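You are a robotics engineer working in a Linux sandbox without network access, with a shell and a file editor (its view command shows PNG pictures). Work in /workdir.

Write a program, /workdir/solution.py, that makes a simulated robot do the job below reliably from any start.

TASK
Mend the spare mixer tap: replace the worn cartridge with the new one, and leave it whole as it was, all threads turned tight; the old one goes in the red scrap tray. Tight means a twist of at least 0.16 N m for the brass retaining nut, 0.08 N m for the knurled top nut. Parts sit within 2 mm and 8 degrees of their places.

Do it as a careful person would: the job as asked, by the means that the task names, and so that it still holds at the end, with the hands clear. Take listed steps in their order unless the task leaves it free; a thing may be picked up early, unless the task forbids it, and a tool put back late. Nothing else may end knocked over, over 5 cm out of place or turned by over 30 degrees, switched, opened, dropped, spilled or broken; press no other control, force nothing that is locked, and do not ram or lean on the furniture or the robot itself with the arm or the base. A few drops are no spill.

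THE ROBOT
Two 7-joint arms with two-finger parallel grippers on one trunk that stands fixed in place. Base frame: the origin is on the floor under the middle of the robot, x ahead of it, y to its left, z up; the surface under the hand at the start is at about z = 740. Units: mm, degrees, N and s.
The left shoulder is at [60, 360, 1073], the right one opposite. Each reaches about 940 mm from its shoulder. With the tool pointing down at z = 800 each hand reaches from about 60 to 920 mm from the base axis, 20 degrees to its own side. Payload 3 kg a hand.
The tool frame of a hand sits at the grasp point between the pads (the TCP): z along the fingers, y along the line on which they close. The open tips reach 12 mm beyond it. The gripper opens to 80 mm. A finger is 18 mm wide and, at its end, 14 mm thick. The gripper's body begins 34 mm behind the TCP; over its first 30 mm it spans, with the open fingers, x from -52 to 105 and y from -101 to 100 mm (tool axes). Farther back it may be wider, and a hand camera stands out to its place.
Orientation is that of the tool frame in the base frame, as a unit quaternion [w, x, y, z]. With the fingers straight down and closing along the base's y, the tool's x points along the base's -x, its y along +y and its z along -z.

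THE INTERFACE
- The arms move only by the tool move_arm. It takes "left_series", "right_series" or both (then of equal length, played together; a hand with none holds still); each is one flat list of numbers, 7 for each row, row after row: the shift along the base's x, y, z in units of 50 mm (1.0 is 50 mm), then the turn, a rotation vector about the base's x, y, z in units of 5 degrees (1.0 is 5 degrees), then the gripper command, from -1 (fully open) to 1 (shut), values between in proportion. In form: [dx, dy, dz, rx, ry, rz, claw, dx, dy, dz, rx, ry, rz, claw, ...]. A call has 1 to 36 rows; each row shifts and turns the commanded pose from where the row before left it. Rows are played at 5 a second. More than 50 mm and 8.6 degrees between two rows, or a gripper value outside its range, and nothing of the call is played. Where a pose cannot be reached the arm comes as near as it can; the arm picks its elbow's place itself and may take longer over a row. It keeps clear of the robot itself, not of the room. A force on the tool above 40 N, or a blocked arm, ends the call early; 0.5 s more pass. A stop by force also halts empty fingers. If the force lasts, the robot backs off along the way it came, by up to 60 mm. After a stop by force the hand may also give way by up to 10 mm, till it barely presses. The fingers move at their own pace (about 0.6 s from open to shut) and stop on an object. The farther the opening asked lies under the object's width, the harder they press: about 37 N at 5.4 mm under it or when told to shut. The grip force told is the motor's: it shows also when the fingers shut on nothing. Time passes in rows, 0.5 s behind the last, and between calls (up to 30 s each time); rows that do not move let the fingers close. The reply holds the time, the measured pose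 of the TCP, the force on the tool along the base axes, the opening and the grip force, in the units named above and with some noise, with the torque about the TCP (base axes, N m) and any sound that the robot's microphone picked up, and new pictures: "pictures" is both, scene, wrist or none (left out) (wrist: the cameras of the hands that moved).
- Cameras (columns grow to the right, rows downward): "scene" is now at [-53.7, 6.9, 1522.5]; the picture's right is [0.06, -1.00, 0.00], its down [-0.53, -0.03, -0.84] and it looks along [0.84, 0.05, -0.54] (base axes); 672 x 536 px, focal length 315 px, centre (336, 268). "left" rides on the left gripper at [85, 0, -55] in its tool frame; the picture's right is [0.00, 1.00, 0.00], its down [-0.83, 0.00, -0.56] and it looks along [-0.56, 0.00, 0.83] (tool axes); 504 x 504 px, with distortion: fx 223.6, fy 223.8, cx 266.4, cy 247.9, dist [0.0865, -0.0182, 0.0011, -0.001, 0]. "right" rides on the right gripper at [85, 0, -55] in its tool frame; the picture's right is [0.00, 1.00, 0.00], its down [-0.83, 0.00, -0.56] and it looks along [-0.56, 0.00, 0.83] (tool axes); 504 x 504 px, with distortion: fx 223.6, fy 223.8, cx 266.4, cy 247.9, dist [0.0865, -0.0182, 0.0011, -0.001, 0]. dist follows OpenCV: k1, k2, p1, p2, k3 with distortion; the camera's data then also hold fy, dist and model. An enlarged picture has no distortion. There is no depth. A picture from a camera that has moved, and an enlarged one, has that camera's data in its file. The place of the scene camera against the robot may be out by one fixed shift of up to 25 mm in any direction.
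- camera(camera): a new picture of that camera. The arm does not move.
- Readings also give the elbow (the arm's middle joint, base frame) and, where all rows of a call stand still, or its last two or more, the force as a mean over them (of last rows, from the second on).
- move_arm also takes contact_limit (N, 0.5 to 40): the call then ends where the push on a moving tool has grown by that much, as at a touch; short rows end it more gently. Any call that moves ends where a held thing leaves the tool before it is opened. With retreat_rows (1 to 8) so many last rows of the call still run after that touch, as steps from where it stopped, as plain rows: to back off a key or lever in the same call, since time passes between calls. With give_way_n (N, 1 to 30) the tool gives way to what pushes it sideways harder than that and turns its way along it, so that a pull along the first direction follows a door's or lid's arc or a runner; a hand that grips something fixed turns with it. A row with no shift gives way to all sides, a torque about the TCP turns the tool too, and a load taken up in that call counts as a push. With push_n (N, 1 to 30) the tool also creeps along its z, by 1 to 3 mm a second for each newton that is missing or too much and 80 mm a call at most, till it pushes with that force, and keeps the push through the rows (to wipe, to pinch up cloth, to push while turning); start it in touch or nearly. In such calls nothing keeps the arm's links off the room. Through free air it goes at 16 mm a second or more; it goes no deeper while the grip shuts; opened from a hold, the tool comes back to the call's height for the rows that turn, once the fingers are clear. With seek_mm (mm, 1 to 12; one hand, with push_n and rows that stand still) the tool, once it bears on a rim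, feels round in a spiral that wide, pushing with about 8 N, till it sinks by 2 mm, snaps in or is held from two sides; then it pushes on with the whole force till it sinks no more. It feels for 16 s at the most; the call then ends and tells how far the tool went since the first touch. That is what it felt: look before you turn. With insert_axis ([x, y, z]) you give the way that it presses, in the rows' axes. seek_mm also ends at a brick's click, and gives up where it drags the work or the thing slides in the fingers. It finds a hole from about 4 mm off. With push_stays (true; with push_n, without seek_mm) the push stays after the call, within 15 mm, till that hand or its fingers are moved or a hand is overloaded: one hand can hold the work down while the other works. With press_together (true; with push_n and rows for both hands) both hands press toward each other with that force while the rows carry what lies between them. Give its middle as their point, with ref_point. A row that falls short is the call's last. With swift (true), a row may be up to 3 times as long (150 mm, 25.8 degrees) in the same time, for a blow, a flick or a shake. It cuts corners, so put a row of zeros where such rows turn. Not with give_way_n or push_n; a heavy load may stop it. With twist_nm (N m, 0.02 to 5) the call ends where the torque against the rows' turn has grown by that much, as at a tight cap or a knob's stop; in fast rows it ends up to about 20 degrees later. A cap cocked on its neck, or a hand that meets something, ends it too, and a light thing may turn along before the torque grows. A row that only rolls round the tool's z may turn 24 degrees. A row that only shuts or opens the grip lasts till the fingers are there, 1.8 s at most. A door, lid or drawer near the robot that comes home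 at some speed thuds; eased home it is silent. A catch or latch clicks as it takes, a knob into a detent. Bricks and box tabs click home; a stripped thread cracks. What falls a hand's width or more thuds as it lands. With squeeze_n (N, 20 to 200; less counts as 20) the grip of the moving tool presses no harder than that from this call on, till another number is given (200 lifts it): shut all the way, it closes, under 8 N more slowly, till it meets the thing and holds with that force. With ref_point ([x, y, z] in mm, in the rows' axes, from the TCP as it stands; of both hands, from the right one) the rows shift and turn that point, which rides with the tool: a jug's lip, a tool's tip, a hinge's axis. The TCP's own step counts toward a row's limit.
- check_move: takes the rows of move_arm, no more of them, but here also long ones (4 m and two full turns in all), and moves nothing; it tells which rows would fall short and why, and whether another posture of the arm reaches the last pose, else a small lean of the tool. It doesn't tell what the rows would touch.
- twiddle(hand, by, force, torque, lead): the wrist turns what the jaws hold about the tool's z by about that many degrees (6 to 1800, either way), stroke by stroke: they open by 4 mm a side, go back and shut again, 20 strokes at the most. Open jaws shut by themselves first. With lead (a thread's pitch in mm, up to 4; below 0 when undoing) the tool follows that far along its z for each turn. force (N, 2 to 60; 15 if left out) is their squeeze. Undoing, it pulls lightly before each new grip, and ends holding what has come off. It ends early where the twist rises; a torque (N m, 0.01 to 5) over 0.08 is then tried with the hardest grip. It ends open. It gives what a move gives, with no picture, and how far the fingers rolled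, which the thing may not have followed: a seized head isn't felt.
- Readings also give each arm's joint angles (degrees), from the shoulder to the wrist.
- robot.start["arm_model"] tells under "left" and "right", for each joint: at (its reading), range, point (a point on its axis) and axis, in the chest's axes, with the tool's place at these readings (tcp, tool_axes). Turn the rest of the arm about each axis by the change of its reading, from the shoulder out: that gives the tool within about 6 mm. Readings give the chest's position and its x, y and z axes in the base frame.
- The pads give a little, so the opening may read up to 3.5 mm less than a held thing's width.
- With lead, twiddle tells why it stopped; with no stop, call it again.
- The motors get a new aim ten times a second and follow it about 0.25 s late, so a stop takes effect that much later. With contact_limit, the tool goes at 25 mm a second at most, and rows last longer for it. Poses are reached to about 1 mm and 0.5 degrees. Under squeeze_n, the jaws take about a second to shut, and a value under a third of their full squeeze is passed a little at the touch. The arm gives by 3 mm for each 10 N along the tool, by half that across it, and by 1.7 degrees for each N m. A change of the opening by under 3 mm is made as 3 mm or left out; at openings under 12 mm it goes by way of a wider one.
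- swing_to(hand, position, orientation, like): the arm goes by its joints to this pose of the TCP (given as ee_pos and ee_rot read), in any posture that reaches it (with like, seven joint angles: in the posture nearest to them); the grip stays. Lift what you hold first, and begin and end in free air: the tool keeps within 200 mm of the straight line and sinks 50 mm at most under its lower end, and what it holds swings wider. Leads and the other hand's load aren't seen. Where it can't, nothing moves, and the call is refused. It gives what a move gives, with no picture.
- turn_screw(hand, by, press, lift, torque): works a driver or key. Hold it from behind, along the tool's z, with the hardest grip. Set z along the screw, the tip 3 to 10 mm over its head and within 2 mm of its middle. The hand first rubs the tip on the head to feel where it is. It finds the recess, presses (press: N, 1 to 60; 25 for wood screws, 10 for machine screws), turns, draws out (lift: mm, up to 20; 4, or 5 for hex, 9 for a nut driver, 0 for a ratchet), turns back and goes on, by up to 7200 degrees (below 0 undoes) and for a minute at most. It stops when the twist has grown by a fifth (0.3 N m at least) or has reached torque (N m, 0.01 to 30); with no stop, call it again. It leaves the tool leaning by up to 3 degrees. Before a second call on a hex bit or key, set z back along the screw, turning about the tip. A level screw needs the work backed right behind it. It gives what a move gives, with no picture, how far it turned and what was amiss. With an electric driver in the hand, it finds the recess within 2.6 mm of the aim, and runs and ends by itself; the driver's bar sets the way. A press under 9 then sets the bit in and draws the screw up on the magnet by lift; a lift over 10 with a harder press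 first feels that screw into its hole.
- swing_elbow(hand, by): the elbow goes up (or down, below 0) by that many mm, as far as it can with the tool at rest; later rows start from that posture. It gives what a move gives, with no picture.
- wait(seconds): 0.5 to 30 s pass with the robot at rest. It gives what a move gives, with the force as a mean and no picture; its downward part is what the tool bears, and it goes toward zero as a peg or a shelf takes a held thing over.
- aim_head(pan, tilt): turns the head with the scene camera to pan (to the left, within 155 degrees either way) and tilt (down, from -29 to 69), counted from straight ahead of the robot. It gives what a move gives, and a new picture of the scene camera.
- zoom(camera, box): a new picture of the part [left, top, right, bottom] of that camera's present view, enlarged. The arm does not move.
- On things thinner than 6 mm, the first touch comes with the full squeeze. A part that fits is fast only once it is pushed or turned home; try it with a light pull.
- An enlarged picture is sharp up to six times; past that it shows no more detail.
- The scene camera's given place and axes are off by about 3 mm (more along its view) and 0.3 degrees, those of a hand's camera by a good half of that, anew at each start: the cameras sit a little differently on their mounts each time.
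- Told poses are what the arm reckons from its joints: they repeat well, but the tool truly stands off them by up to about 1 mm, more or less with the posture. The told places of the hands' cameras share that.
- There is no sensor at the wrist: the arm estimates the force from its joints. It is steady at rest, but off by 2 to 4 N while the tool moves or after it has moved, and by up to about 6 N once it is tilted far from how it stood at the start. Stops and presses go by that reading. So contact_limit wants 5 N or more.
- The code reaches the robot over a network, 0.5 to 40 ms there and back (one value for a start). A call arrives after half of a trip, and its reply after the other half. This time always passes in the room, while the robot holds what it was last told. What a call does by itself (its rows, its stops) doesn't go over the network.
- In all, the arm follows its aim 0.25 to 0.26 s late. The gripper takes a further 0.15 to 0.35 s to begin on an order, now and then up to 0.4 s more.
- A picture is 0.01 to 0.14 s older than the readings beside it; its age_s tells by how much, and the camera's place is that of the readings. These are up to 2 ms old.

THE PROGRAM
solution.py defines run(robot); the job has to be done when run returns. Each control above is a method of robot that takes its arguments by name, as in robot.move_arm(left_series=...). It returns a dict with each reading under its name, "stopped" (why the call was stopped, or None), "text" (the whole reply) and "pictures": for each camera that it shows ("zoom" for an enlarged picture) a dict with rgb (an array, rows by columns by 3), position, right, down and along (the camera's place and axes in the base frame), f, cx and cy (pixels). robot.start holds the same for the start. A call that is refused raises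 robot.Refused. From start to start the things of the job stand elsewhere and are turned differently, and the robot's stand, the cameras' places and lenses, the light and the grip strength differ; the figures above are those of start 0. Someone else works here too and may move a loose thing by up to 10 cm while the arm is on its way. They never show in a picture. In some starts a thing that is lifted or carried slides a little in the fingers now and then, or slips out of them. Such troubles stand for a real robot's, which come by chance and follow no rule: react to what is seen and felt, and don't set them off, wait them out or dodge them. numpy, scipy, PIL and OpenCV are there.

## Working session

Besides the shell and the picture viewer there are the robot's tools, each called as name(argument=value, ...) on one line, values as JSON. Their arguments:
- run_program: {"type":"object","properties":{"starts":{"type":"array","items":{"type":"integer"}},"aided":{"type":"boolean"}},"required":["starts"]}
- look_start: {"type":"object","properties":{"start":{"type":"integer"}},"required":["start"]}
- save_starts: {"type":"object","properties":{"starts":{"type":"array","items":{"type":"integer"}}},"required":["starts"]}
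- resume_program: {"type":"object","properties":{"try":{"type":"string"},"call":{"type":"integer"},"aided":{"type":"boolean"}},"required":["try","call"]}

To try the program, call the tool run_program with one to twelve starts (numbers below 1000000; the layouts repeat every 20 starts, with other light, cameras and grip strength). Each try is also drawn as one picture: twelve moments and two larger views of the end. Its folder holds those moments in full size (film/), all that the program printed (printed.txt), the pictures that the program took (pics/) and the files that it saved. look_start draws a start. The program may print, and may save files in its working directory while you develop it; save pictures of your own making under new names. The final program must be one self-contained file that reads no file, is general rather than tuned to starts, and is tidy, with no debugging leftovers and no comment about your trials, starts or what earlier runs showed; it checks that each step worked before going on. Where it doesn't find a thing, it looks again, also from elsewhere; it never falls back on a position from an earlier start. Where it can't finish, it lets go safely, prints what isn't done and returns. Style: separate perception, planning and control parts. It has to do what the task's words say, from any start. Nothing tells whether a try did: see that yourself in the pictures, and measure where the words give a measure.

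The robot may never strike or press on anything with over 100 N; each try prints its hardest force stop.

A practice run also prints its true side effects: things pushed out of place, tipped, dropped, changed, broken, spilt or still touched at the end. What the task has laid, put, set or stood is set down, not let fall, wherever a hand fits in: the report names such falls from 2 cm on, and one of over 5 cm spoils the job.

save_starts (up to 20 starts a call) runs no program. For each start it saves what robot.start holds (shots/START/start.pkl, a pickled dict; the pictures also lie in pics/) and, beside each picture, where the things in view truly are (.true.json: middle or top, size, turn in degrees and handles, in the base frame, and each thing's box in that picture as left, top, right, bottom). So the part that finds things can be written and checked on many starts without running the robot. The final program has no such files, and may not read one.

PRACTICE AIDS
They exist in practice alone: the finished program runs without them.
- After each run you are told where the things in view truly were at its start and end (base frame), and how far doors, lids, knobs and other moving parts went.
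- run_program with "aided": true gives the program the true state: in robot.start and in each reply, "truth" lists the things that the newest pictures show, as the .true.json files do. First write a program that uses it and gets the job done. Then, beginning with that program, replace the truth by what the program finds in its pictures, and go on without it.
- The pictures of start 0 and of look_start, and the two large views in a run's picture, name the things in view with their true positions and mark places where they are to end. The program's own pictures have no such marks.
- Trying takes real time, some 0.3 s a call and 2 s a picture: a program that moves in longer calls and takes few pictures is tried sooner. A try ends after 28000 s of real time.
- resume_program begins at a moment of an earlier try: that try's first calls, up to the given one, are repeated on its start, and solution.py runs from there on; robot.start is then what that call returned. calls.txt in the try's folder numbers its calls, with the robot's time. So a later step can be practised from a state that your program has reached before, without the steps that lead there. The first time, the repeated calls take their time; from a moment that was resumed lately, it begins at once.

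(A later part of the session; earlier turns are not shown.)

```bash
cd /workdir && sed -n '/DROP new cartridge/,$p' runs/052_start105/log.txt | sed -n '/> pick_up/,$p' | grep -v ' wait \|attempt<' | sed -E "s/\{'contact_limit': /cl /; s/q7 [-0-9.]+//; s/ t [0-9.]+//" | cut -c1-210 | head -80
```

```text
> pick_up new cartridge 
   = grip left [821.13 246.14 750.95] yaw -93.0 tilt 35.7 spin, lean [ 10. -55.] open 44.8
  238 move l n15  [822.4 274.9 790.5] yaw -93.1 tilt 35.8  F [1.4, 0.2, 1.6] Tz -0.18 w 66.5 g 0.1 
    #240 fit_part<measure_loose score 0.59 [819.3  194.05 748.17] yaw -92.4 tilt 89.3 (1 guesses 0.1s)
    #240 fit_part<measure_loose score 0.60 [819.34 194.03 748.17] yaw -92.3 tilt 89.3 (21 guesses 0.2s)
    #240 fit_part<measure_loose score 0.20 [820.6  201.04 746.2 ] yaw -92.6 tilt 79.9 (1 guesses 0.0s)
    #240 fit_part<measure_loose score 0.32 [814.99 195.44 741.67] yaw -101.9 tilt 79.9 (21 guesses 0.2s)
    #240 fit_part<measure_loose score 0.24 [820.02 186.29 749.65] yaw -91.3 tilt 78.5 (1 guesses 0.0s)
    #240 fit_part<measure_loose score 0.24 [820.02 186.29 749.65] yaw -91.3 tilt 78.5 (21 guesses 0.2s)
   = grip left [821.61 245.45 750.87] yaw -92.5 tilt 35.7 spin, lean [ 85. -55.] open 44.8
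  242 move l n2  [823.5 266.6 780.7] yaw -92.6 tilt 35.9  F [0.4, -1.3, 1.2] Tz -0.07 w 44.4 g 0.0 
  244 move l n10 cl 10} [822.8 252.  760.1] yaw -92.4 tilt 34.6  F [2.1, -0.8, 1.4] Tz -0.24 w 44.4 g 0.1 ['stopped in row 10 (left hand): the force on the tool changed by as much as was asked; the commanded po
! pick_up new cartridge  the fingers met something on the way to the new cartridge
> free_hands 
  245 move l n3  [822.9 267.  780.2] yaw -93.1 tilt 35.5  F [0.7, -0.8, 1.5] Tz -0.09 w 60.4 g 0.1 
  246 move r n1  [ 420.1 -420.2 1090. ] yaw 0.1 tilt 0.0  F [-0.3, -0.2, -0.7] Tz 0.02 w 79.7 g 0.0 
> install new cartridge
> pick_up new cartridge 
   = grip left [821.61 245.45 750.87] yaw -92.5 tilt 35.7 spin, lean [ 85. -55.] open 44.8
  248 move l n2  [822.4 273.5 790.1] yaw -92.7 tilt 36.6  F [1.4, -1.0, 1.0] Tz -0.27 w 66.5 g 0.0 
    #250 fit_part<measure_loose score 0.66 [819.11 193.88 748.2 ] yaw -86.2 tilt 89.3 (1 guesses 0.1s)
    #250 fit_part<measure_loose score 0.27 [826.6  191.3  746.99] yaw -85.3 tilt 89.5 (1 guesses 0.0s)
    #250 fit_part<measure_loose score 0.67 [819.15 194.23 747.46] yaw -97.1 tilt 89.5 (21 guesses 0.2s)
    #250 fit_part<measure_loose score 0.34 [815.47 194.04 748.87] yaw -81.0 tilt 88.2 (1 guesses 0.0s)
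    #250 fit_part<measure_loose score 0.60 [819.3  193.47 749.  ] yaw -75.0 tilt 88.2 (21 guesses 0.2s)
   = grip left [821.5  245.17 750.88] yaw -92.6 tilt 35.7 spin, lean [ 85. -55.] open 44.8
  252 move l n2  [822.6 267.1 779.8] yaw -92.7 tilt 36.2  F [1.8, 0.8, 2.1] Tz -0.18 w 44.4 g 0.1 
  254 move l n9 cl 10} [822.8 251.1 759.3] yaw -92.4 tilt 35.0  F [0.6, -1.7, 2.7] Tz -0.2 w 44.4 g 0.0 ['stopped in row 9 (left hand): the force on the tool changed by as much as was asked; the commanded pose 
! pick_up new cartridge  the fingers met something on the way to the new cartridge
> free_hands 
  255 move l n4  [822.4 266.3 779.8] yaw -93.4 tilt 35.8  F [0.8, -2.0, 0.4] Tz -0.03 w 60.4 g 0.2 
  256 move r n2  [ 419.9 -420.3 1090. ] yaw 0.1 tilt 0.0  F [-0.2, -0.1, -0.7] Tz 0.06 w 79.7 g 0.1 
> install new cartridge
> pick_up new cartridge 
   = grip left [821.42 242.89 751.63] yaw -92.6 tilt 2.0 spin, lean [ 85. -90.] open 44.8
  258 move l n6  [821.9 243.8 797.4] yaw -92.4 tilt 2.8  F [-0.5, 0.2, 0.8] Tz -0.12 w 66.5 g 0.0 
    #260 fit_part<measure_loose score 0.72 [819.1  193.84 747.89] yaw -87.3 tilt 89.3 (1 guesses 0.1s)
   = grip left [821.58 243.05 751.72] yaw -92.7 tilt 1.7 spin, lean [ 85. -90.] open 44.8
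  262 move l n2  [822.  242.7 784.3] yaw -92.9 tilt 2.0  F [-1.2, 0.6, 1.7] Tz 0.02 w 44.4 g 0.1 
  264 move l n9 cl 10} [821.1 242.2 751.5] yaw -92.9 tilt 2.0  F [-0.3, 0.9, 2.8] Tz -0.01 w 44.4 g 0.0 
  265 move l n1 {'squeeze_n': 200} [821.2 242.3 751.6] yaw -92.9 tilt 2.0  F [-0.2, 0.9, 2.8] Tz -0.01 w 24.5 g 42.8 
  266 move l n13 cl 15} [820.8 242.6 773.4] yaw -92.9 tilt 2.0  F [-0.8, -0.3, -1.6] Tz 0.06 w 24.5 g 42.8 
> set_down left 
  268 move l n17  [811.5 381.  783.5] yaw -2.1 tilt 0.5  F [-1.3, -0.7, 1.3] Tz -0.09 w 24.5 g 42.9 
    #270 held_pose<check_load score 0.68 [860.28 379.58 780.03] yaw 4.0 tilt 89.5 (1 guesses 0.1s)
    #271 held_pose<check_load score 0.65 [860.33 379.64 779.98] yaw 3.9 tilt 89.5 (60 guesses 0.4s)
   = held new cartridge [-48.86   0.17   4.36] [ 65.74 -71.43 -65.42]
  273 move l n5 cl 10} [811.1 380.9 769.1] yaw -1.6 tilt 0.5  F [-0.2, 0.5, 2.7] Tz 0.03 w 24.5 g 43.0 ['stopped in row 5 (left hand): the force on the tool changed by as much as was asked; the commanded pose n
! set_down left  something is in the way where the new cartridge is to stand
> free_hands 
  274 move r n2  [ 420.  -420.2 1090. ] yaw 0.1 tilt 0.0  F [-1.3, 0.6, -0.6] Tz 0.1 w 79.7 g 0.0 
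    #276 held_pose<check_load score 0.68 [859.76 379.7  765.54] yaw 8.2 tilt 89.1 (1 guesses 0.1s)
    #277 held_pose<check_load score 0.65 [859.81 379.75 765.51] yaw 8.4 tilt 89.1 (60 guesses 0.3s)
   = held new cartridge [-48.64   0.18   3.95] [ 66.01 -71.72 -65.26]
> install new cartridge
> set_down left 
  279 move l n31  [655.9  40.6 858.5] yaw -1.9 tilt 0.2  F [-0.9, 1.8, -0.3] Tz 0.03 w 24.5 g 43.5 
  280 move l n3  [637.5  -0.5 858.9] yaw -1.9 tilt 0.2  F [-1.1, 0.9, 0.4] Tz -0.04 w 31.5 g 0.1 ['heard: thud']
  281 move l n1  [637.6  -0.1 858.7] yaw -1.9 tilt 0.1  F [-1.0, 1.3, 0.7] Tz -0.02 w 31.5 g 0.0 
DROP new cartridge [637.6  -0.1 858.7]
  282 move l n1  [637.7   0.1 858.7] yaw -2.1 tilt 0.5  F [-2.4, 0.4, -0.1] Tz -0.07 w 0.0 g 33.4 
! set_down left  the new cartridge slipped out of the fingers
> free_hands 
  283 move l n2  [637.7   0.1 858.8] yaw -1.5 tilt 0.6  F [-2.2, 0.8, 0.5] Tz -0.07 w 16.0 g 0.1 
  284 move r n2  [ 420.  -420.2 1090. ] yaw -0.3 tilt 0.1  F [-1.9, 1.1, -0.7] Tz 0.11 w 79.7 g 0.0 
> hunt new cartridge
   truth [([665.0, 3.0, 748.0], -91.0, 90)]
  285 move l n10  [ 698.8  317.7 1109.4] yaw -2.0 tilt 9.9  F [-1.1, -2.0, 1.0] Tz -0.25 w 65.6 g 0.1 
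  288 move l n3  [ 558.7  292.1 1109.3] yaw -1.9 tilt 25.1  F [-1.3, -0.5, 1.3] Tz -0.1 w 65.6 g 0.0 
  291 move l n4  [ 419.5  420.  1090. ] yaw 0.0 tilt 0.3  F [-0.6, 0.6, 0.3] Tz -0.06 w 65.6 g 0.0 
  292 move r n11  [ 687.5  -82.3 1109.2] yaw -1.2 tilt 10.0  F [-0.9, -0.1, -0.2] Tz 0.13 w 65.8 g 0.1 
  295 move r n3  [ 548.2  -47.9 1109.8] yaw -1.9 tilt 24.8  F [0.5, -0.6, 0.3] Tz 0.05 w 65.8 g 0.1 
  298 move r n9  [ 420.9 -418.8 1089.8] yaw 0.2 tilt 0.1  F [-1.4, -0.8, -0.8] Tz -0.06 w 65.8 g 0.0 
  299 move l n10  [699.3  63.3 943.8] yaw -1.7 tilt 0.5  F [-1.3, 0.7, 0.6] Tz -0.06 w 65.6 g 0.1 
  302 move l n3  [655.4 -54.9 943.8] yaw -1.6 tilt 0.1  F [-0.2, 1.6, 0.7] Tz -0.07 w 65.6 g 0.0 
   = examined [677.21   4.81 744.54] 0.75 [705.32   2.16 746.43] yaw 178.8 tilt 89.4 89
> install new cartridge
> pick_up new cartridge 
   = grip left [654.68   3.43 750.57] yaw -1.4 tilt 24.4 spin, lean [160. -65.] open 44.8
  306 move l n5  [637.4   4.6 791.7] yaw -1.6 tilt 24.6  F [0.9, 1.1, 0.3] Tz -0.15 w 65.6 g 0.1 
```

```bash
cd /workdir && ls && wc -l src/*.py && cat build.sh
```

```text
__pycache__
build.sh
dev
last.sh
lg.sh
mont.py
pics
runs
shots
solution.py
src
start0
tmp
  114 src/10_head.py
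  135 src/20_shape.py
  141 src/30_parts.py
   98 src/40_view.py
   88 src/50_fit.py
  274 src/55_eye.py
  375 src/60_plan.py
  273 src/70_arm.py
  382 src/80_job.py
 1880 total
#!/bin/bash
# build.sh [final | dev [extra.py] ]
cd /workdir
if [ "$1" = final ]; then cat src/*.py > solution.py; else cat src/*.py dev/wrap.py $2 > solution.py; fi
python3 -m py_compile solution.py && python3 -c "import solution" && wc -l solution.py
```

```bash
cd /workdir && sed -n 1,520p src/80_job.py
```

```text
# ======================================================================== the job

COVERS = (TOP_NUT, LEVER, DOME, BRASS_NUT)
TRIES = 14
LOOK_OPENING = 66.0


class Job:
    def __init__(self, robot):
        self.robot, self.bench = robot, Bench()
        self.arms = [Arm(robot, side) for side in ("left", "right")]        # the one that works on the tap comes first
        self.eyes = {arm: Eye(robot, arm) for arm in self.arms}
        self.lookouts = []                  # arms and poses, each with its picture of the table as it was at first
        self.misses = Counter()             # part -> how often in a row it could not be found or picked up
        self.agenda = [*((self.remove, part) for part in COVERS), (self.scrap, WORN),
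                       *((self.install, part) for part in (NEW, *COVERS[::-1])), (self.recheck, LEVER)]

    def other(self, arm):
        return self.arms[arm is self.arms[0]]

    def nearest(self, place):
        return min(self.arms, key=lambda arm: level_distance(arm.shoulder, place))

    def rest(self, arm, *busy):
        pose = rest_pose(arm, self.other(arm).aim.p, *busy)
        if norm(arm.aim.p - pose.p) > 20:
            with suppress(OutOfReach):
                arm.go(*plan_route(self.bench, arm, pose))
        if arm.contorted:
            arm.swing(pose)

    def get_ready(self, arm, goal):
        """Have the other arm out of the way, and this one in a posture that leaves its joints room."""
        self.rest(self.other(arm), goal.p)
        if arm.contorted:
            self.rest(arm)

    def travel(self, arm, goal):
        self.get_ready(arm, goal)
        arm.go(*plan_route(self.bench, arm, goal), opening=None if arm.load else LOOK_OPENING)

    def can_travel(self, arm, goal, then):
        self.get_ready(arm, goal)
        return arm.reaches([*plan_route(self.bench, arm, goal), then])

    # ---------------------------------------------------------------- looking

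    def survey(self):
        """Calibrate the cameras, and find the tap, the new cartridge and the scrap tray."""
        bench, uncalibrated = self.bench, set(self.arms)
        for poses in zip(*map(survey_poses, self.arms)):
            views = {}
            for arm, pose in zip(self.arms, poses):
                arm.go(pose)
                if arm in uncalibrated and self.eyes[arm].calibrate():
                    uncalibrated.remove(arm)
                views[arm] = self.eyes[arm].look(pose.at_height(bench.table).p + 60 * X, 330)
            bench.overviews += views.values()
            bench.tap = bench.tap or spot_tap(views.values(), bench.fitted, bench.table)
            for arm, view in views.items():
                bench.tray = bench.tray or spot_tray(self.eyes[arm], view, bench.table)
                bench.holder = bench.holder or spot_spare(self.eyes[arm], view, bench.table)
            if bench.tap and bench.tray and bench.holder and not uncalibrated:
                bench.loose[NEW] = bench.holder
                self.arms.sort(key=lambda arm: level_distance(arm.shoulder, bench.tap.p))
                return
        raise Trouble("the tap, the new cartridge or the scrap tray is not to be seen")

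    def look_out(self, arm, pose):
        self.travel(arm, pose)
        return self.eyes[arm].look(pose(70 * Z), 600)

    def note_table(self):
        """Take pictures of the table while nothing has been moved yet."""
        self.lookouts = [(arm, pose, self.look_out(arm, pose))
                         for arm in self.arms[::-1] for pose in lookout_poses(self.bench, arm)]
        self.bench.overviews += [view for *_, view in self.lookouts]

    def find_tap(self):
        """Hover over the tap and measure where it stands. Sightings that agree are averaged."""
        arm, bench = self.arms[0], self.bench
        for aside in (0, 0, 30, -30):
            self.travel(arm, within_reach(arm, bench.tap @ fingers_down([0, aside, OVER_TAP])))
            seen = measure_stand(self.eyes[arm], bench.fitted, bench.tap)
            if seen:
                change = twist_between(bench.tap, seen)
                bench.tap = moved(bench.tap, change / 4) if norm(change) < 2.2 else seen
                if norm(change) < 15:
                    return
        raise Trouble("the tap is not to be seen")

    def inspect(self, part):
        """Measure a part at the top of the tap; gives its pose, or None if it is not there."""
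        self.find_tap()
        bench, view = self.bench, self.eyes[self.arms[0]].look(self.bench.tap(150 * Z), 40)
        bench.tap = measure_neck(view, bench.fitted, bench.tap)
        pose = measure_fitted(view, part, bench.fitted, bench.tap)
        if pose:
            bench.forget(part)
            bench.fitted[part] = bench.tap.inverse() @ pose
        return pose

    def measure(self, arm, part, just_found=False):
        """Measure a loose part from where the hand is."""
        known = self.bench.loose[part]
        pose = measure_loose(self.close_view(arm, known(part.middle), part.radius + 18, part), part, known)
        if not (pose or just_found):
            raise Lost(part, known.p, "is not where it was")
        self.bench.loose[part] = pose or known

    def close_view(self, arm, place, radius, part):
        """A picture in which to look for a part on the table, with allowance for what the other things hide."""
        bench, view = self.bench, self.eyes[arm].look(place, radius)
        others = [(other.shape, pose) for other, pose in bench.loose.items() if other is not part]
        view.erase(TRAY_SHAPE, bench.tray)
        for shape, pose in ((tap_shape(bench.fitted, True), bench.tap), *others):
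            if level_distance(pose.p, place) < radius + 110:
                view.erase(shape, pose)
                view.blocker.join(shape, pose, edges=False)
        return view

    def find_tray(self, arm):
        bench, eye = self.bench, self.eyes[arm]
        for aside in (0, 60, -60):
            self.travel(arm, within_reach(arm, fingers_down(bench.tray.p + [-50, aside, OVER_TAP])))
            tray = spot_tray(eye, eye.look(bench.tray.p, 260), bench.table)
            if tray:
                bench.tray = tray
                return
        raise Trouble("the scrap tray is not to be seen")

    def examine(self, part, place):
        """The best fit of a part that may lie anyhow near a place."""
        arm, bench, views = self.nearest(place), self.bench, []
        for viewpoint in close_viewpoints(bench, place, self.misses[part]):
            self.travel(arm, within_reach(arm, viewpoint))
            views.append(self.close_view(arm, place, 80, part))
        levels = [TRAY_FLOOR / 2, PLATE_TOP][:2 if level_distance(place, bench.tap.p) < 140 else 1]
        return fit_stray(views, part, place, np.add(bench.table, levels))

    def hunt(self, part):
        """Look for a lost part on the tap, and wherever the table no longer looks as it did at first."""
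        bench, last, sightings, fit = self.bench, self.bench.lost[part], [], Fit(None, 0.0)
        if level_distance(last, bench.tap.p) < 60 and self.inspect(part):
            return
        for arm, pose, before in self.lookouts[::-1]:
            now = self.look_out(arm, pose)
            sightings += changes(before, now, bench.tap, bench.expected_changes() + self.eyes[arm].finger_corners())
        for place in places_to_search(bench, sightings, last):
            if fit.score < FAIR:
                with suppress(OutOfReach):
                    fit = max(fit, self.examine(part, place), key=lambda found: found.score)
        if fit.score < LIKELY:
            self.misses[part] += 1
            raise Trouble(f"the {part.name} is nowhere to be seen")
        bench.forget(part)
        bench.loose[part] = fit.pose
        bench.strays.add(part)

    def check_load(self, arm):
        """Measure how the part sits in the fingers."""
        pose = self.eyes[arm].held_pose()
        arm.load_pose, arm.load_seen = pose or arm.load_pose, bool(pose)
        if not pose:
            arm.play([0.0])

    # ---------------------------------------------------------------- handling

    def take_off(self, part):
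        arm, bench, pose = self.arms[0], self.bench, self.inspect(part)
        if not pose:
            raise Lost(part, bench.tap.p, "is not on the tap")
        rise, spin = bench.fitted[part].p[2] - part.seat, bench.tap.yaw - pose.yaw
        arm.grasp(grip_on(part, pose, spin - wrap(spin, part.period) if part.period else spin))
        if part.pitch:
            unscrew(arm, max(60, 360 * (part.turns - max(0, rise - 0.6) / part.pitch)), bench.table + OVER_TAP)
        elif not arm.draw_out(bench.table + OVER_TAP, 21):
            raise Trouble(f"the {part.name} does not come off")
        bench.forget(part)
        return arm

    def choose_grip(self, part, arms):
        """The best grip that an arm can get to. One that has failed twice makes way for the next."""
        for arm, grip in itertools.islice(plan_grips(self.bench, arms, part), (self.misses[part] - 1) // 2 % 3, 40):
            if self.can_travel(arm, grip.standoff(20), grip.tool):
                return arm, grip
        raise Trouble(f"there is no room for a hand at the {part.name}")

    def pick_up(self, part, arms):
        bench, just_found = self.bench, part in self.bench.strays
        bench.strays.discard(part)
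        self.misses[part] += 1
        arm, grip = self.choose_grip(part, arms)
        self.travel(arm, grip.standoff(20))
        self.measure(arm, part, just_found)
        arm, grip = self.choose_grip(part, [arm])
        if norm(rotvec(grip.tool.R @ arm.aim.R.T)) > 15:
            self.travel(arm, grip.standoff(20))
        arm.grasp(grip)
        if not arm.draw_out(arm.aim.p[2] + (22 if grip.tool.tilt > 160 else 6), 15):
            raise Trouble(f"the {part.name} is stuck")
        bench.forget(part)
        self.misses[part] = 0
        return arm

    def take(self, part, arm):
        """Take a part from where it is; gives the arm that holds it. That is this one if it can be,
        unless the part lies on its head and has to be handed over to it."""
        for holder in self.arms:
            if holder.load is part:
                return holder
        if part in self.bench.fitted:
            return self.take_off(part)
        arms = [arm, self.other(arm)]
        return self.pick_up(part, arms[::-1] if self.bench.loose[part].tilt > 135 else arms)

    def choose_rest(self, arm, place):
        for tool in plan_rest(self.bench, arm, place):
            if self.can_travel(arm, tool.shifted(HOVER * Z), tool):
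                return tool
        self.bench.taken.append(place)
        raise Trouble(f"the {arm.load.name} cannot be brought to its place")

    def set_down(self, arm, place):
        """Lower the load till it bears on its place, and let go. One that hangs askew swings level on the way."""
        part, bench = arm.load, self.bench
        self.travel(arm, self.choose_rest(arm, place).shifted(HOVER * Z))
        self.check_load(arm)
        goal = self.choose_rest(arm, place)
        if norm(rotvec(goal.R @ arm.aim.R.T)) > 8 or arm.aim.p[2] < goal.p[2] + 10:
            self.travel(arm, goal.shifted(HOVER * Z))
        if not arm.feel(goal.shifted(3 * Z), 10, 5):
            arm.feel(goal.at_height(place[2] + 4), 7, 1)
        elif arm.load_seen and arm.pose.p[2] > goal.p[2] + 8:
            bench.taken.append(place)
            raise Trouble(f"something is in the way where the {part.name} is to stand")
        bench.loose[part] = settled(part, arm.pose @ arm.load_pose, place[2])
        arm.withdraw()

    def park(self, arm, *others):
        """Set the load down on the table, within reach of the other arms given, and be sure of how it lies."""
        part, place = arm.load, parking_place(self.bench, arm, *others)
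        self.set_down(arm, place)
        if self.bench.loose[part].tilt > 5 or not arm.load_seen:
            self.bench.lose(part, place)
            self.hunt(part)

    def hand_over(self, giver):
        """Pass a part that was taken upside down to the other hand; gives the arm that holds it then."""
        part, taker = giver.load, self.other(giver)
        self.travel(giver, plan_handover(self.bench, giver)[0])
        self.check_load(giver)
        if not can_hand_over(giver):
            return giver
        offer, meeting = plan_handover(self.bench, giver)
        giver.go(offer)
        taker.go(meeting @ Pose(-150 * Z), meeting @ Pose(-45 * Z), opening=LOOK_OPENING)
        giver.settle()
        expected = giver.pose @ giver.load_pose
        fit = fit_part(self.eyes[taker].look(expected(part.middle), part.radius + 18), part, expected, span=5)
        if fit.score < FAINT:
            raise Trouble(f"the {part.name} is not held out as it should be")
        taker.grasp(grip_on(part, fit.pose, (fit.pose.inverse() @ meeting).yaw))
        giver.free_place = giver.aim(-120 * Z)
        giver.withdraw()
        return taker

    def fetch(self, arm, part):
        """Get a part into this arm's hand, by way of the table if it lies wrong or out of that arm's reach."""
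        for _ in range(5):
            holder = self.take(part, arm)
            if can_hand_over(holder):
                holder = self.hand_over(holder)
            if holder is arm and has_working_grip(arm):
                return
            self.park(holder, arm)
        raise Trouble(f"the {part.name} cannot be gripped as it has to be")

    # ---------------------------------------------------------------- steps

    def remove(self, part):
        bench, arm = self.bench, self.arms[0]
        if part not in bench.loose or (part in bench.strays and bench.is_in_the_way(part)):
            self.park(self.take(part, arm), arm)

    def scrap(self, part):
        bench, nearest = self.bench, self.nearest(self.bench.tray.p)
        if part in bench.strays or not bench.in_tray(part):
            arm = self.take(part, nearest)
            if not reaches_tray(bench, arm):
                self.park(arm, nearest)
                arm = self.take(part, nearest)
            self.find_tray(arm)
            self.set_down(arm, scrap_place(bench, arm))
        self.find_tray(nearest)
        self.measure(nearest, part)
        if not bench.in_tray(part):
            raise Trouble(f"the {part.name} is not in the scrap tray")

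    def install(self, part):
        arm, bench = self.arms[0], self.bench
        self.fetch(arm, part)
        self.find_tap()
        self.check_load(arm)
        if not has_working_grip(arm):
            raise Trouble(f"the {part.name} has shifted in the fingers")
        seat, goal = plan_fitting(bench, arm)
        self.travel(arm, goal.at_height(arm.aim.p[2]))
        bench.fitted[part] = seat
        put_on(arm, goal)
        if part.pitch:
            screw_on(arm, bench.tap((part.seat + part.grip) * Z))
        arm.withdraw()
        if part.snaps and not arm.heard_snap:
            snap_home(arm, part, bench.tap @ Pose(seat.p))
        if not self.inspect(part):
            raise Lost(part, bench.tap.p, "did not stay on the tap")
        if not bench.is_home(part):
            raise Trouble(f"the {part.name} is not home")

    def recheck(self, part):
        """Tightening the top nut can drag the part under it aside; then both are put on once more."""
        if self.inspect(part) and not self.bench.is_home(part):
            self.agenda += [(self.remove, TOP_NUT), (self.install, part), (self.install, TOP_NUT)]

    def stand_clear(self):
        for arm in self.arms:
            self.rest(arm)

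    # ---------------------------------------------------------------- recovery

    def free_hands(self, empty=True):
        """Bring both hands back to free air. What rests on something is let go; what does not is set down or kept."""
        bench = self.bench
        for arm in sorted(self.arms, key=lambda arm: arm.load is not None):
            if arm.load in bench.fitted and arm.draw_out(bench.table + OVER_TAP, 10):
                bench.forget(arm.load)
            if not arm.load or arm.load in (*bench.fitted, *bench.loose):
                arm.withdraw()
                continue
            self.check_load(arm)
            if empty:
                self.park(arm)

    def attempt(self, step, *arguments):
        """Do a step, recovering from what goes wrong; tells whether it worked."""
        for retry in range(TRIES):
            try:
                if retry:
                    self.free_hands(empty=retry % 3 == 0)
                    for part in list(self.bench.lost):
                        self.hunt(part)
                step(*arguments)
                return True
            except (Trouble, self.robot.Refused) as trouble:
                print(f"Setback: {trouble}")
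                if isinstance(trouble, Lost):
                    self.bench.lose(trouble.part, trouble.place)
        return False

    def give_up(self):
        for step in (self.free_hands, self.stand_clear):
            try:
                step()
            except (Trouble, self.robot.Refused) as trouble:
                print(f"While clearing the hands: {trouble}")

    def run(self):
        agenda = self.agenda
        if self.attempt(self.survey) and self.attempt(self.note_table):
            while agenda and self.attempt(*agenda[0]):
                del agenda[0]
            if agenda or not self.attempt(self.stand_clear):
                self.give_up()
        undone = ", ".join(f"{step.__name__} the {part.name}" for step, part in agenda)
        print(f"Not done: {undone}." if agenda else "The tap is mended, and the worn cartridge is in the scrap tray.")


def run(robot):
    Job(robot).run()
```

```bash
cd /workdir && cat src/60_plan.py
```

```text
# ======================================================================== planning: the room that things take

TABLE_GUESS, TABLE_DEPTH = 740.0, 460.0     # its height before it is measured, and how far it reaches before the tap


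def sheet(x, y, z, spacing=8.0):
    return np.array(list(itertools.product(steps(x, spacing), steps(y, spacing), [z])))


def tube(radius, low, high):
    return Shape(6.0).rings(*[(radius, z) for z in np.linspace(low, high, 16)]).points


def rim(x, y, z):
    return Shape(4.0).loop((x, y, z), (-x, y, z), (-x, -y, z), (x, -y, z)).points


TAP_POINTS = np.vstack([sheet(*PLATE, PLATE_TOP), tube(24, PLATE_TOP, TAP_RIM), SPOUT(tube(12, 26, 108))])
LEAFLET_POINTS = (Pose(LEAFLET * X, turn(Y, -55)) @ Pose(160 * X))(sheet(160, 200, 0, 14))


@dataclass
class Bench:
    """What is known of the things on the table. A part that is carried is in none of the tables."""
    tap: Pose = None
    tray: Pose = None
    holder: Pose = None
    fitted: dict = field(default_factory=lambda: dict(ASSEMBLED))     # part -> pose in the tap's frame
    loose: dict = field(default_factory=dict)       # part -> pose in the base frame
    lost: dict = field(default_factory=dict)        # part -> where it was last
    strays: set = field(default_factory=set)        # loose parts that were lost and have just been found
    taken: list = field(default_factory=list)       # places where something unknown was in the way
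    overviews: list = field(default_factory=list)

    @property
    def table(self):
        return self.tap.p[2] if self.tap else TABLE_GUESS

    def forget(self, part):
        for table in (self.fitted, self.loose, self.lost):
            table.pop(part, None)

    def lose(self, part, place):
        self.forget(part)
        self.lost[part] = place

    def in_tray(self, part, margin=0.0):
        room = np.add((72, 56, 50), margin)
        return part in self.loose and (np.abs(self.tray.inverse()(self.loose[part](part.centroid))) < room).all()

    def is_home(self, part):
        askew = part.period >= 180 and abs(wrap(self.fitted[part].yaw, part.period)) > 6.0
        return self.fitted[part].p[2] < part.seat + part.proud and not askew

    def is_in_the_way(self, part):
        return self.in_tray(part, 40) or level_distance(self.loose[part].p, self.tap.p) < 130

    def points(self, without=None):
        """Points on the outside of everything that stands on the table."""
        poses = {**{part: self.tap @ pose for part, pose in self.fitted.items()}, **self.loose}
        return np.vstack([self.tap(TAP_POINTS), self.tap(LEAFLET_POINTS), self.tray(TRAY_SHAPE.points),
                          self.holder.at_height(self.table)(rim(54, 69, 18)),
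                          *(pose(part.shape.points[::3]) for part, pose in poses.items() if part is not without)])

    def heights(self, points, margin):
        """For each point, the top of the highest thing within `margin` of it as seen from above."""
        def cells(places):
            return tuple(np.clip(places[:, :2] / 4 + (0, 250), 0, 499).astype(int).T)
        things, relief = self.points(), np.full((500, 500), self.table)
        np.maximum.at(relief, cells(things), things[:, 2])
        return cv2.dilate(relief, cv2.getStructuringElement(cv2.MORPH_ELLIPSE, (margin // 4 * 2 + 1,) * 2))[cells(points)]

    def expected_changes(self):
        """Sets of points on the parts where they stood at first, and where they have been put since."""
        first = [(part, self.tap @ pose) for part, pose in ASSEMBLED.items()] + [(NEW, self.holder)]
        return [pose(part.shape.points) for part, pose in (*first, *self.loose.items())]


def hand_boxes(opening):
    """The fingers, the gripper's body, its camera and the wrist, in the tool's frame."""
    return np.array([*finger_boxes(opening), ((-24, 24), (-101, 101), (-90, -34)), ((-52, 0), (-30, 30), (-90, -45)),
                     ((0, 109), (-22, 22), (-90, -60)), ((-55, 55), (-55, 55), (-280, -90))])


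@functools.cache
def hand_points(opening):
    shape = Shape(8.0)
    for box in hand_boxes(opening):
        shape.box(*box)
    return shape.points


def hull(arm):
    points = hand_points(round(arm.width))
    return np.vstack([points, arm.load_pose(arm.load.shape.points[::5])]) if arm.load else points


def has_room(tool, opening, things, floor):
    """Whether the hand can come straight along its axis to this pose. The fingertips may go down to the floor."""
    points, boxes = hand_points(opening), hand_boxes(opening)
    if (tool(points)[:, 2] < floor + np.where(points[:, 2] > 0, -1.5, 3)).any():
        return False
    low, high = boxes[..., 0] - (1.5, 2.5, np.inf), np.minimum(boxes[..., 1] + (1.5, 2.5, 2.5), (np.inf, np.inf, FINGER_TIPS - 1.5))
    local = tool.inverse()(things)[:, None]
    return not ((local > low) & (local < high)).all(-1).any()


# ======================================================================== planning: paths and viewpoints

WRIST, REACH = -210 * Z, 797.0      # the wrist in the tool's frame, and how far it gets from the shoulder
OVER_TAP = 204.0                    # height of the TCP over the tap's foot at which every held part clears the tap
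HOVER = 28.0


def bearing(arm, point):
    return float(np.degrees(np.arctan2(*(point - arm.shoulder)[1::-1])))


def heading(tool):
    """The hand's yaw, counted within the range that the wrist has."""
    return wrap(tool.yaw + 50) - 50


def overreach(arm, pose):
    return max(0.0, norm(pose(WRIST) - arm.shoulder) - REACH)


def within_reach(arm, pose):
    """The pose, drawn toward the shoulder as far as need be."""
    while overreach(arm, pose):
        pose = pose.shifted(10 * unit((arm.shoulder - pose.p) * [1, 1, 0]))
    return pose


def line(start, end, step, turn_step=8.0):
    twist = twist_between(start, end)
    count = int(np.ceil(max(norm(twist[:3]) / step, norm(twist[3:]) / turn_step) - 1e-3))
    return [moved(start, twist * (k + 1) / count) for k in range(count)]


def way_out(bench, arm, pose):
    """A leaning hand's pose, drawn back till nothing stands over it. A load is kept low meanwhile."""
    if pose.tilt > 170:
        return pose
    back = unit(-pose.R[:, 2] * (1, 1, 0.25 if arm.load else 1))
    points = pose(hull(arm)) + np.outer(np.arange(0, 130, 10), back)[:, None]
    covered = (points[..., 2] < bench.heights(np.vstack(points), 4).reshape(len(points), -1)).any(1)
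    return pose.shifted(10 * np.argmin([*covered[:-1], False]) * back)


def plan_route(bench, arm, goal):
    """Corners of a path that goes out, up, over everything, and down. On a long way it allows for a part
    that stands where none is known, and a wide turn goes by way of straight ahead."""
    start, end = way_out(bench, arm, arm.aim), way_out(bench, arm, goal)
    corners = [start, end]
    if abs(heading(end) - heading(start)) > 150:
        corners.insert(1, fingers_down((start.p + end.p) / 2, (heading(start) + heading(end)) / 2))
    way = [start] + [pose for a, b in zip(corners, corners[1:]) for pose in line(a, b, 15)]
    points = np.vstack([pose.at_height(0)(hull(arm)) for pose in way])
    floor = np.maximum(bench.heights(points, 16), bench.table + NEW.height * (level_distance(start.p, end.p) > 60))
    height = 10 + (floor - points[:, 2]).max()
    return [start, *(corner.at_height(max(height, corner.p[2])) for corner in corners), end, goal]


def rest_pose(arm, *busy):
    """Where an idle hand waits; that is farther out while the other one is busy nearby."""
    pose = fingers_down([420, arm.sign * 420, 1090])
    return pose.shifted([-80, arm.sign * 280, 0]) if any(level_distance(pose.p, place) < 280 for place in busy) else pose


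def survey_poses(arm):
    return [fingers_down([x, arm.sign * y, z], pitch=pitch) for x, y, z, pitch in
            ((660, 250, 1120, 10), (600, 420, 1100, 15), (700, 180, 1150, 25), (560, 250, 1100, 0))]


def lookout_poses(bench, arm):
    """Poses from which an arm sees its side of the tap and of the table before it."""
    return [within_reach(arm, bench.tap @ fingers_down([x, arm.sign * y, 380], pitch=pitch))
            for x, y, pitch in ((-260, 170, -25), (-120, 200, -10))]


def close_viewpoints(bench, place, variant):
    """Two poses from which a place is seen from either side, and from above if it is behind the tap."""
    x, y, z = bench.tap.inverse()(place)
    over = np.array([min(x + np.clip(x + 30, 0, 80), LEAFLET), y, max(OVER_TAP + 10, z + 100)])
    return [bench.tap @ fingers_down(over + side * (60 * Y + 20 * (-1) ** variant * X)) for side in (1, -1)]


def places_to_search(bench, sightings, last):
    """Where a lost part may lie: where the pictures have changed most, and then where they show little."""
    places, sightings = [], [s for s in sightings if bench.tap.inverse()(s[1])[0] > -TABLE_DEPTH]
    while sightings and len(places) < 4:
        groups = [[s for s in sightings if level_distance(s[1], place) < 45] for _, place in sightings]
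        weights, members = zip(*max(groups, key=lambda group: sum(weight ** 2 for weight, _ in group)))
        places.append(np.average(members, 0, np.square(weights)))
        sightings = [s for s in sightings if not any(s[1] is member for member in members)]
    hidden = [last, bench.holder.p, *(pose.p for pose in bench.loose.values()), *bench.tap(45 * np.array([X, -X, Y, -Y]))]
    hidden = [np.r_[place[:2], bench.table + 35] for place in hidden] + [bench.tap((TAP_RIM + 15) * Z)]
    return places + sorted(hidden, key=lambda place: level_distance(place, last))[:5]


# ======================================================================== planning: grips and resting places

STEEPEST = 55.0      # the hand's greatest pitch when it puts something down


@dataclass
class Grip:
    """A tool pose for taking a part that stands at `target`, and the jaws' opening on the way there."""
    part: Part
    target: Pose
    tool: Pose
    opening: float

    def standoff(self, gap):
        """The tool pose straight behind the grip from which the fingertips are `gap` short of the part."""
        points = self.tool.inverse()(self.target(self.part.shape.points))
        return self.tool @ Pose((points[np.abs(points[:, 0]) < 30, 2].min() - FINGER_TIPS - gap) * Z)


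def grip_on(part, target, spin=0.0, lean=0.0, depth=None, slack=20.0):
    """A grip across the part's waist, which lies `depth` beyond the TCP. Without these figures: the working grip."""
    depth = part.grip - part.waist if depth is None else depth
    return Grip(part, target, target @ fingers_down(part.waist * Z, spin, lean) @ Pose(-depth * Z), part.width + slack)


def grip_angles(load_pose):
    """The spin and the lean of the grip in which a part is held."""
    return load_pose.inverse().yaw, float(np.degrees(np.arctan2(-load_pose.R[0, 2], -load_pose.R[2, 2])))


def rest_pitch(part, lean):
    """The hand's pitch at which a part held at this lean stands upright, or else lies on its side or its head."""
    if part in CARTRIDGES:
        return lean - 90 * np.sign(lean) * (abs(lean) > (45 if part is WORN else STEEPEST + 10))
    return wrap(lean, 180) if abs(lean) > 100 else lean


def stagger(part):
    """The angle between the closing lines of two hands that hold a part from either end."""
    return min(90.0, 2 * np.degrees(np.arctan2(18, part.width)) + 24)


def fitting_yaw(part, spin):
    """The hand's yaw against the tap's at which a part held with this spin goes on."""
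    return wrap(spin + 20, part.period) - 20 if part.period else 0.0


def has_working_grip(arm):
    part, (spin, lean) = arm.load, grip_angles(arm.load_pose)
    across, _, along = arm.load_pose(part.grip * Z)
    return (arm.load_seen and abs(arm.width - part.width) < 2.5 and abs(lean) < 7 and abs(across) < 4 and -2.5 < along < 4
            and fitting_yaw(part, spin) <= 70)


def can_hand_over(arm):
    spin, lean = grip_angles(arm.load_pose)
    return arm.load_seen and abs(lean) > 160 and (arm.load is not LEVER or abs(wrap(spin + stagger(LEVER) / 2, 180)) < 10)


def grip_cost(bench, part, spin, lean):
    """How ill a grip suits; infinite if it cannot work."""
    target, inverted = bench.loose[part], abs(lean) > 100
    tool = target @ fingers_down(0 * Z, spin, lean)
    if (tool.tilt < 105 or abs(tool.R[2, 1]) > 0.5 or (inverted and part in CARTRIDGES)
            or (part is LEVER and abs(wrap(spin, 180)) > 36)):
        return np.inf
    misfit = wrap(spin + inverted * (part is LEVER) * stagger(part) / 2, part.flats)
    awkward = min(30, abs(wrap(spin + 180 * inverted, part.period)) / 2) if part.period else 0
    return (abs(rest_pitch(part, lean)) + 80 * (part is not WORN and rest_pitch(part, lean) != lean)
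            + 0.3 * max(0, wrap(lean, 180) - 35) + (180 - tool.tilt) ** 2 / 70 + 200 * abs(tool.R[2, 1])
            + 300 * abs(misfit) / part.flats + awkward + 0.1 * abs(heading(tool) - bench.tap.yaw))


def plan_grips(bench, arms, part):
    """Arms, preferred in the given order, with unlike grips on a loose part that there is room for; the best first."""
    target, offered = bench.loose[part], []
    things = np.vstack([bench.points(without=part), target(part.shape.points[::3])])
    floor = min(bench.table + TRAY_FLOOR * bench.in_tray(part), target(part.shape.points)[:, 2].min())
    ways = [(grip_cost(bench, part, *angles), *angles) for angles in itertools.product(range(-180, 180, 5), repeat=2)]
    options = sorted((cost + 40 * rank + 12 * shallow + 30 * tight, rank, spin, lean, depth, slack)
                     for cost, spin, lean in ways if cost < np.inf for rank in range(len(arms))
                     for shallow, depth in enumerate((4, 7, 10) if lean else (None,)) for tight, slack in enumerate((20, 10)))
    for _, rank, *figures in options:
        arm, grip = arms[rank], grip_on(part, target, *figures)
        if (-180 < heading(grip.tool) - bearing(arm, target.p) < 95 and not overreach(arm, grip.tool)
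                and all(other is not arm or norm(rotvec(tool.R @ grip.tool.R.T)) > 18 for other, tool in offered)
                and has_room(grip.tool, grip.opening, things, floor)):
            offered.append((arm, grip.tool))
            yield arm, grip


def plan_rest(bench, arm, place):
    """Tool poses that put the load down at a place, as squarely as the hand's bulk and the arm's reach allow."""
    part, held = arm.load, arm.load_pose
    wanted = np.clip(rest_pitch(part, grip_angles(held)[1]), -STEEPEST, STEEPEST)
    if abs(wanted) < 20:
        yaws = [bench.tap.yaw, bearing(arm, place)]
    else:
        inward = -90 * arm.sign * np.sign(wanted)
        yaws = [inward, inward / 2, bearing(arm, place), -inward]
    things, stretching = bench.points(), np.arange(4, ROCKS_BACK * (part in CARTRIDGES), 4)
    for pitch, yaw in itertools.product([*np.linspace(wanted, 0, 12), *stretching], yaws):
        tool = fingers_down(0 * Z, yaw, pitch)
        tool = tool.shifted(place - np.r_[tool(held(part.middle))[:2], tool(held(part.shape.points))[:, 2].min()])
        if not overreach(arm, tool) and (not pitch or has_room(tool.shifted(2 * Z), round(arm.width), things, place[2])):
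            yield tool


def settled(part, pose, floor):
    """How a part comes to rest once it is let go."""
    rocks_back = part in CARTRIDGES and pose.tilt < ROCKS_BACK
    return upright(pose.p, pose.yaw).at_height(floor) if rocks_back else squared(part, pose)


def plan_fitting(bench, arm):
    """The held part's pose on the tap, and the tool pose for that. At full stretch the hand does not lean back."""
    part, held, (spin, lean) = arm.load, arm.load_pose, grip_angles(arm.load_pose)
    spindle = wrap(bench.fitted[NEW].yaw, 90) if part is LEVER else 0.0
    seat = upright(part.seat * Z, fitting_yaw(part, spin) - spin + spindle / 2)
    tool = bench.tap @ seat @ held.inverse()
    if overreach(arm, tool) and tool.R[0, 2] < 0:
        tool = fingers_down(bench.tap(seat.p) - fingers_down(0 * Z, tool.yaw)(held.p), tool.yaw)
    return seat, tool


def plan_handover(bench, giver):
    """Where two hands meet face to face, so that a part that is held by its foot is taken by its top."""
    meeting = Pose([440, 0, bench.table + 290], turn(X, 90 * giver.sign) @ turn(Y, 180))
    taking = grip_on(giver.load, giver.load_pose, grip_angles(giver.load_pose)[0] + stagger(giver.load)).tool
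    offers = [meeting @ upright(0 * Z, half_turn) @ taking.inverse() for half_turn in (0, 180)]
    return max(offers, key=lambda offer: offer.R[2, 0]), meeting


def free_spot(bench, arms, room):
    """A bare place in front of the tap that these arms reach, with `room` round it and nothing under the way there."""
    reference = bench.tap(-170 * X)
    overviews = [view for view in bench.overviews if view.shows(reference)]
    things = KDTree(np.vstack([bench.points(), *bench.taken, *bench.lost.values()])[:, :2])
    underway = KDTree([bench.tap(-100 * X)[:2], *(pose.p[:2] for pose in bench.loose.values())])

    def cost(spot):
        crowding = room - things.query(spot[:2])[0]
        passing = 50 - underway.query(np.linspace(bench.tap.p, spot, 30)[:, :2])[0].min()
        stretch = max(level_distance(arm.shoulder, spot) for arm in arms)
        return (level_distance(spot, bench.tap.p) + 0.3 * stretch + 10 * max(0, stretch - REACH + 60)
                + 20 * max(0, crowding) + 3 * max(0, passing)
                + 1500 * min([clutter(view, spot, reference) for view in overviews], default=0))
    return min((bench.tap([x, y, 0]) for x in range(-200, -320, -30) for y in steps(330, 15)), key=cost)


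def parking_place(bench, arm, *others):
    """Where the load is put down for the time being. The new cartridge, which tips easily, goes back into its tray."""
    home, arms = bench.holder.p, [arm, *others]
    if (arm.load is NEW and all(level_distance(each.shoulder, home) < REACH + 30 for each in arms)
            and all(level_distance(place, home) > 30 for place in bench.taken)):
        return home
    return free_spot(bench, arms, 125 if abs(grip_angles(arm.load_pose)[1]) > 20 else 82)


def scrap_place(bench, arm):
    return bench.tray(np.sign(bench.tray.inverse()(arm.shoulder)) * [38, 22, 0] + TRAY_FLOOR * Z)


def reaches_tray(bench, arm):
    place = scrap_place(bench, arm)
    return not overreach(arm, fingers_down(place + WORN.grip * Z, bearing(arm, place), ROCKS_BACK - 4))


def split_turn(total, longest):
    """Wrist strokes that add up to `total`, each a multiple of 60 degrees so that flats are met again."""
    sixths = int(np.ceil(total / 60))
    return [60 * len(share) for share in np.array_split(range(sixths), int(np.ceil(sixths / (longest // 60))))]
```

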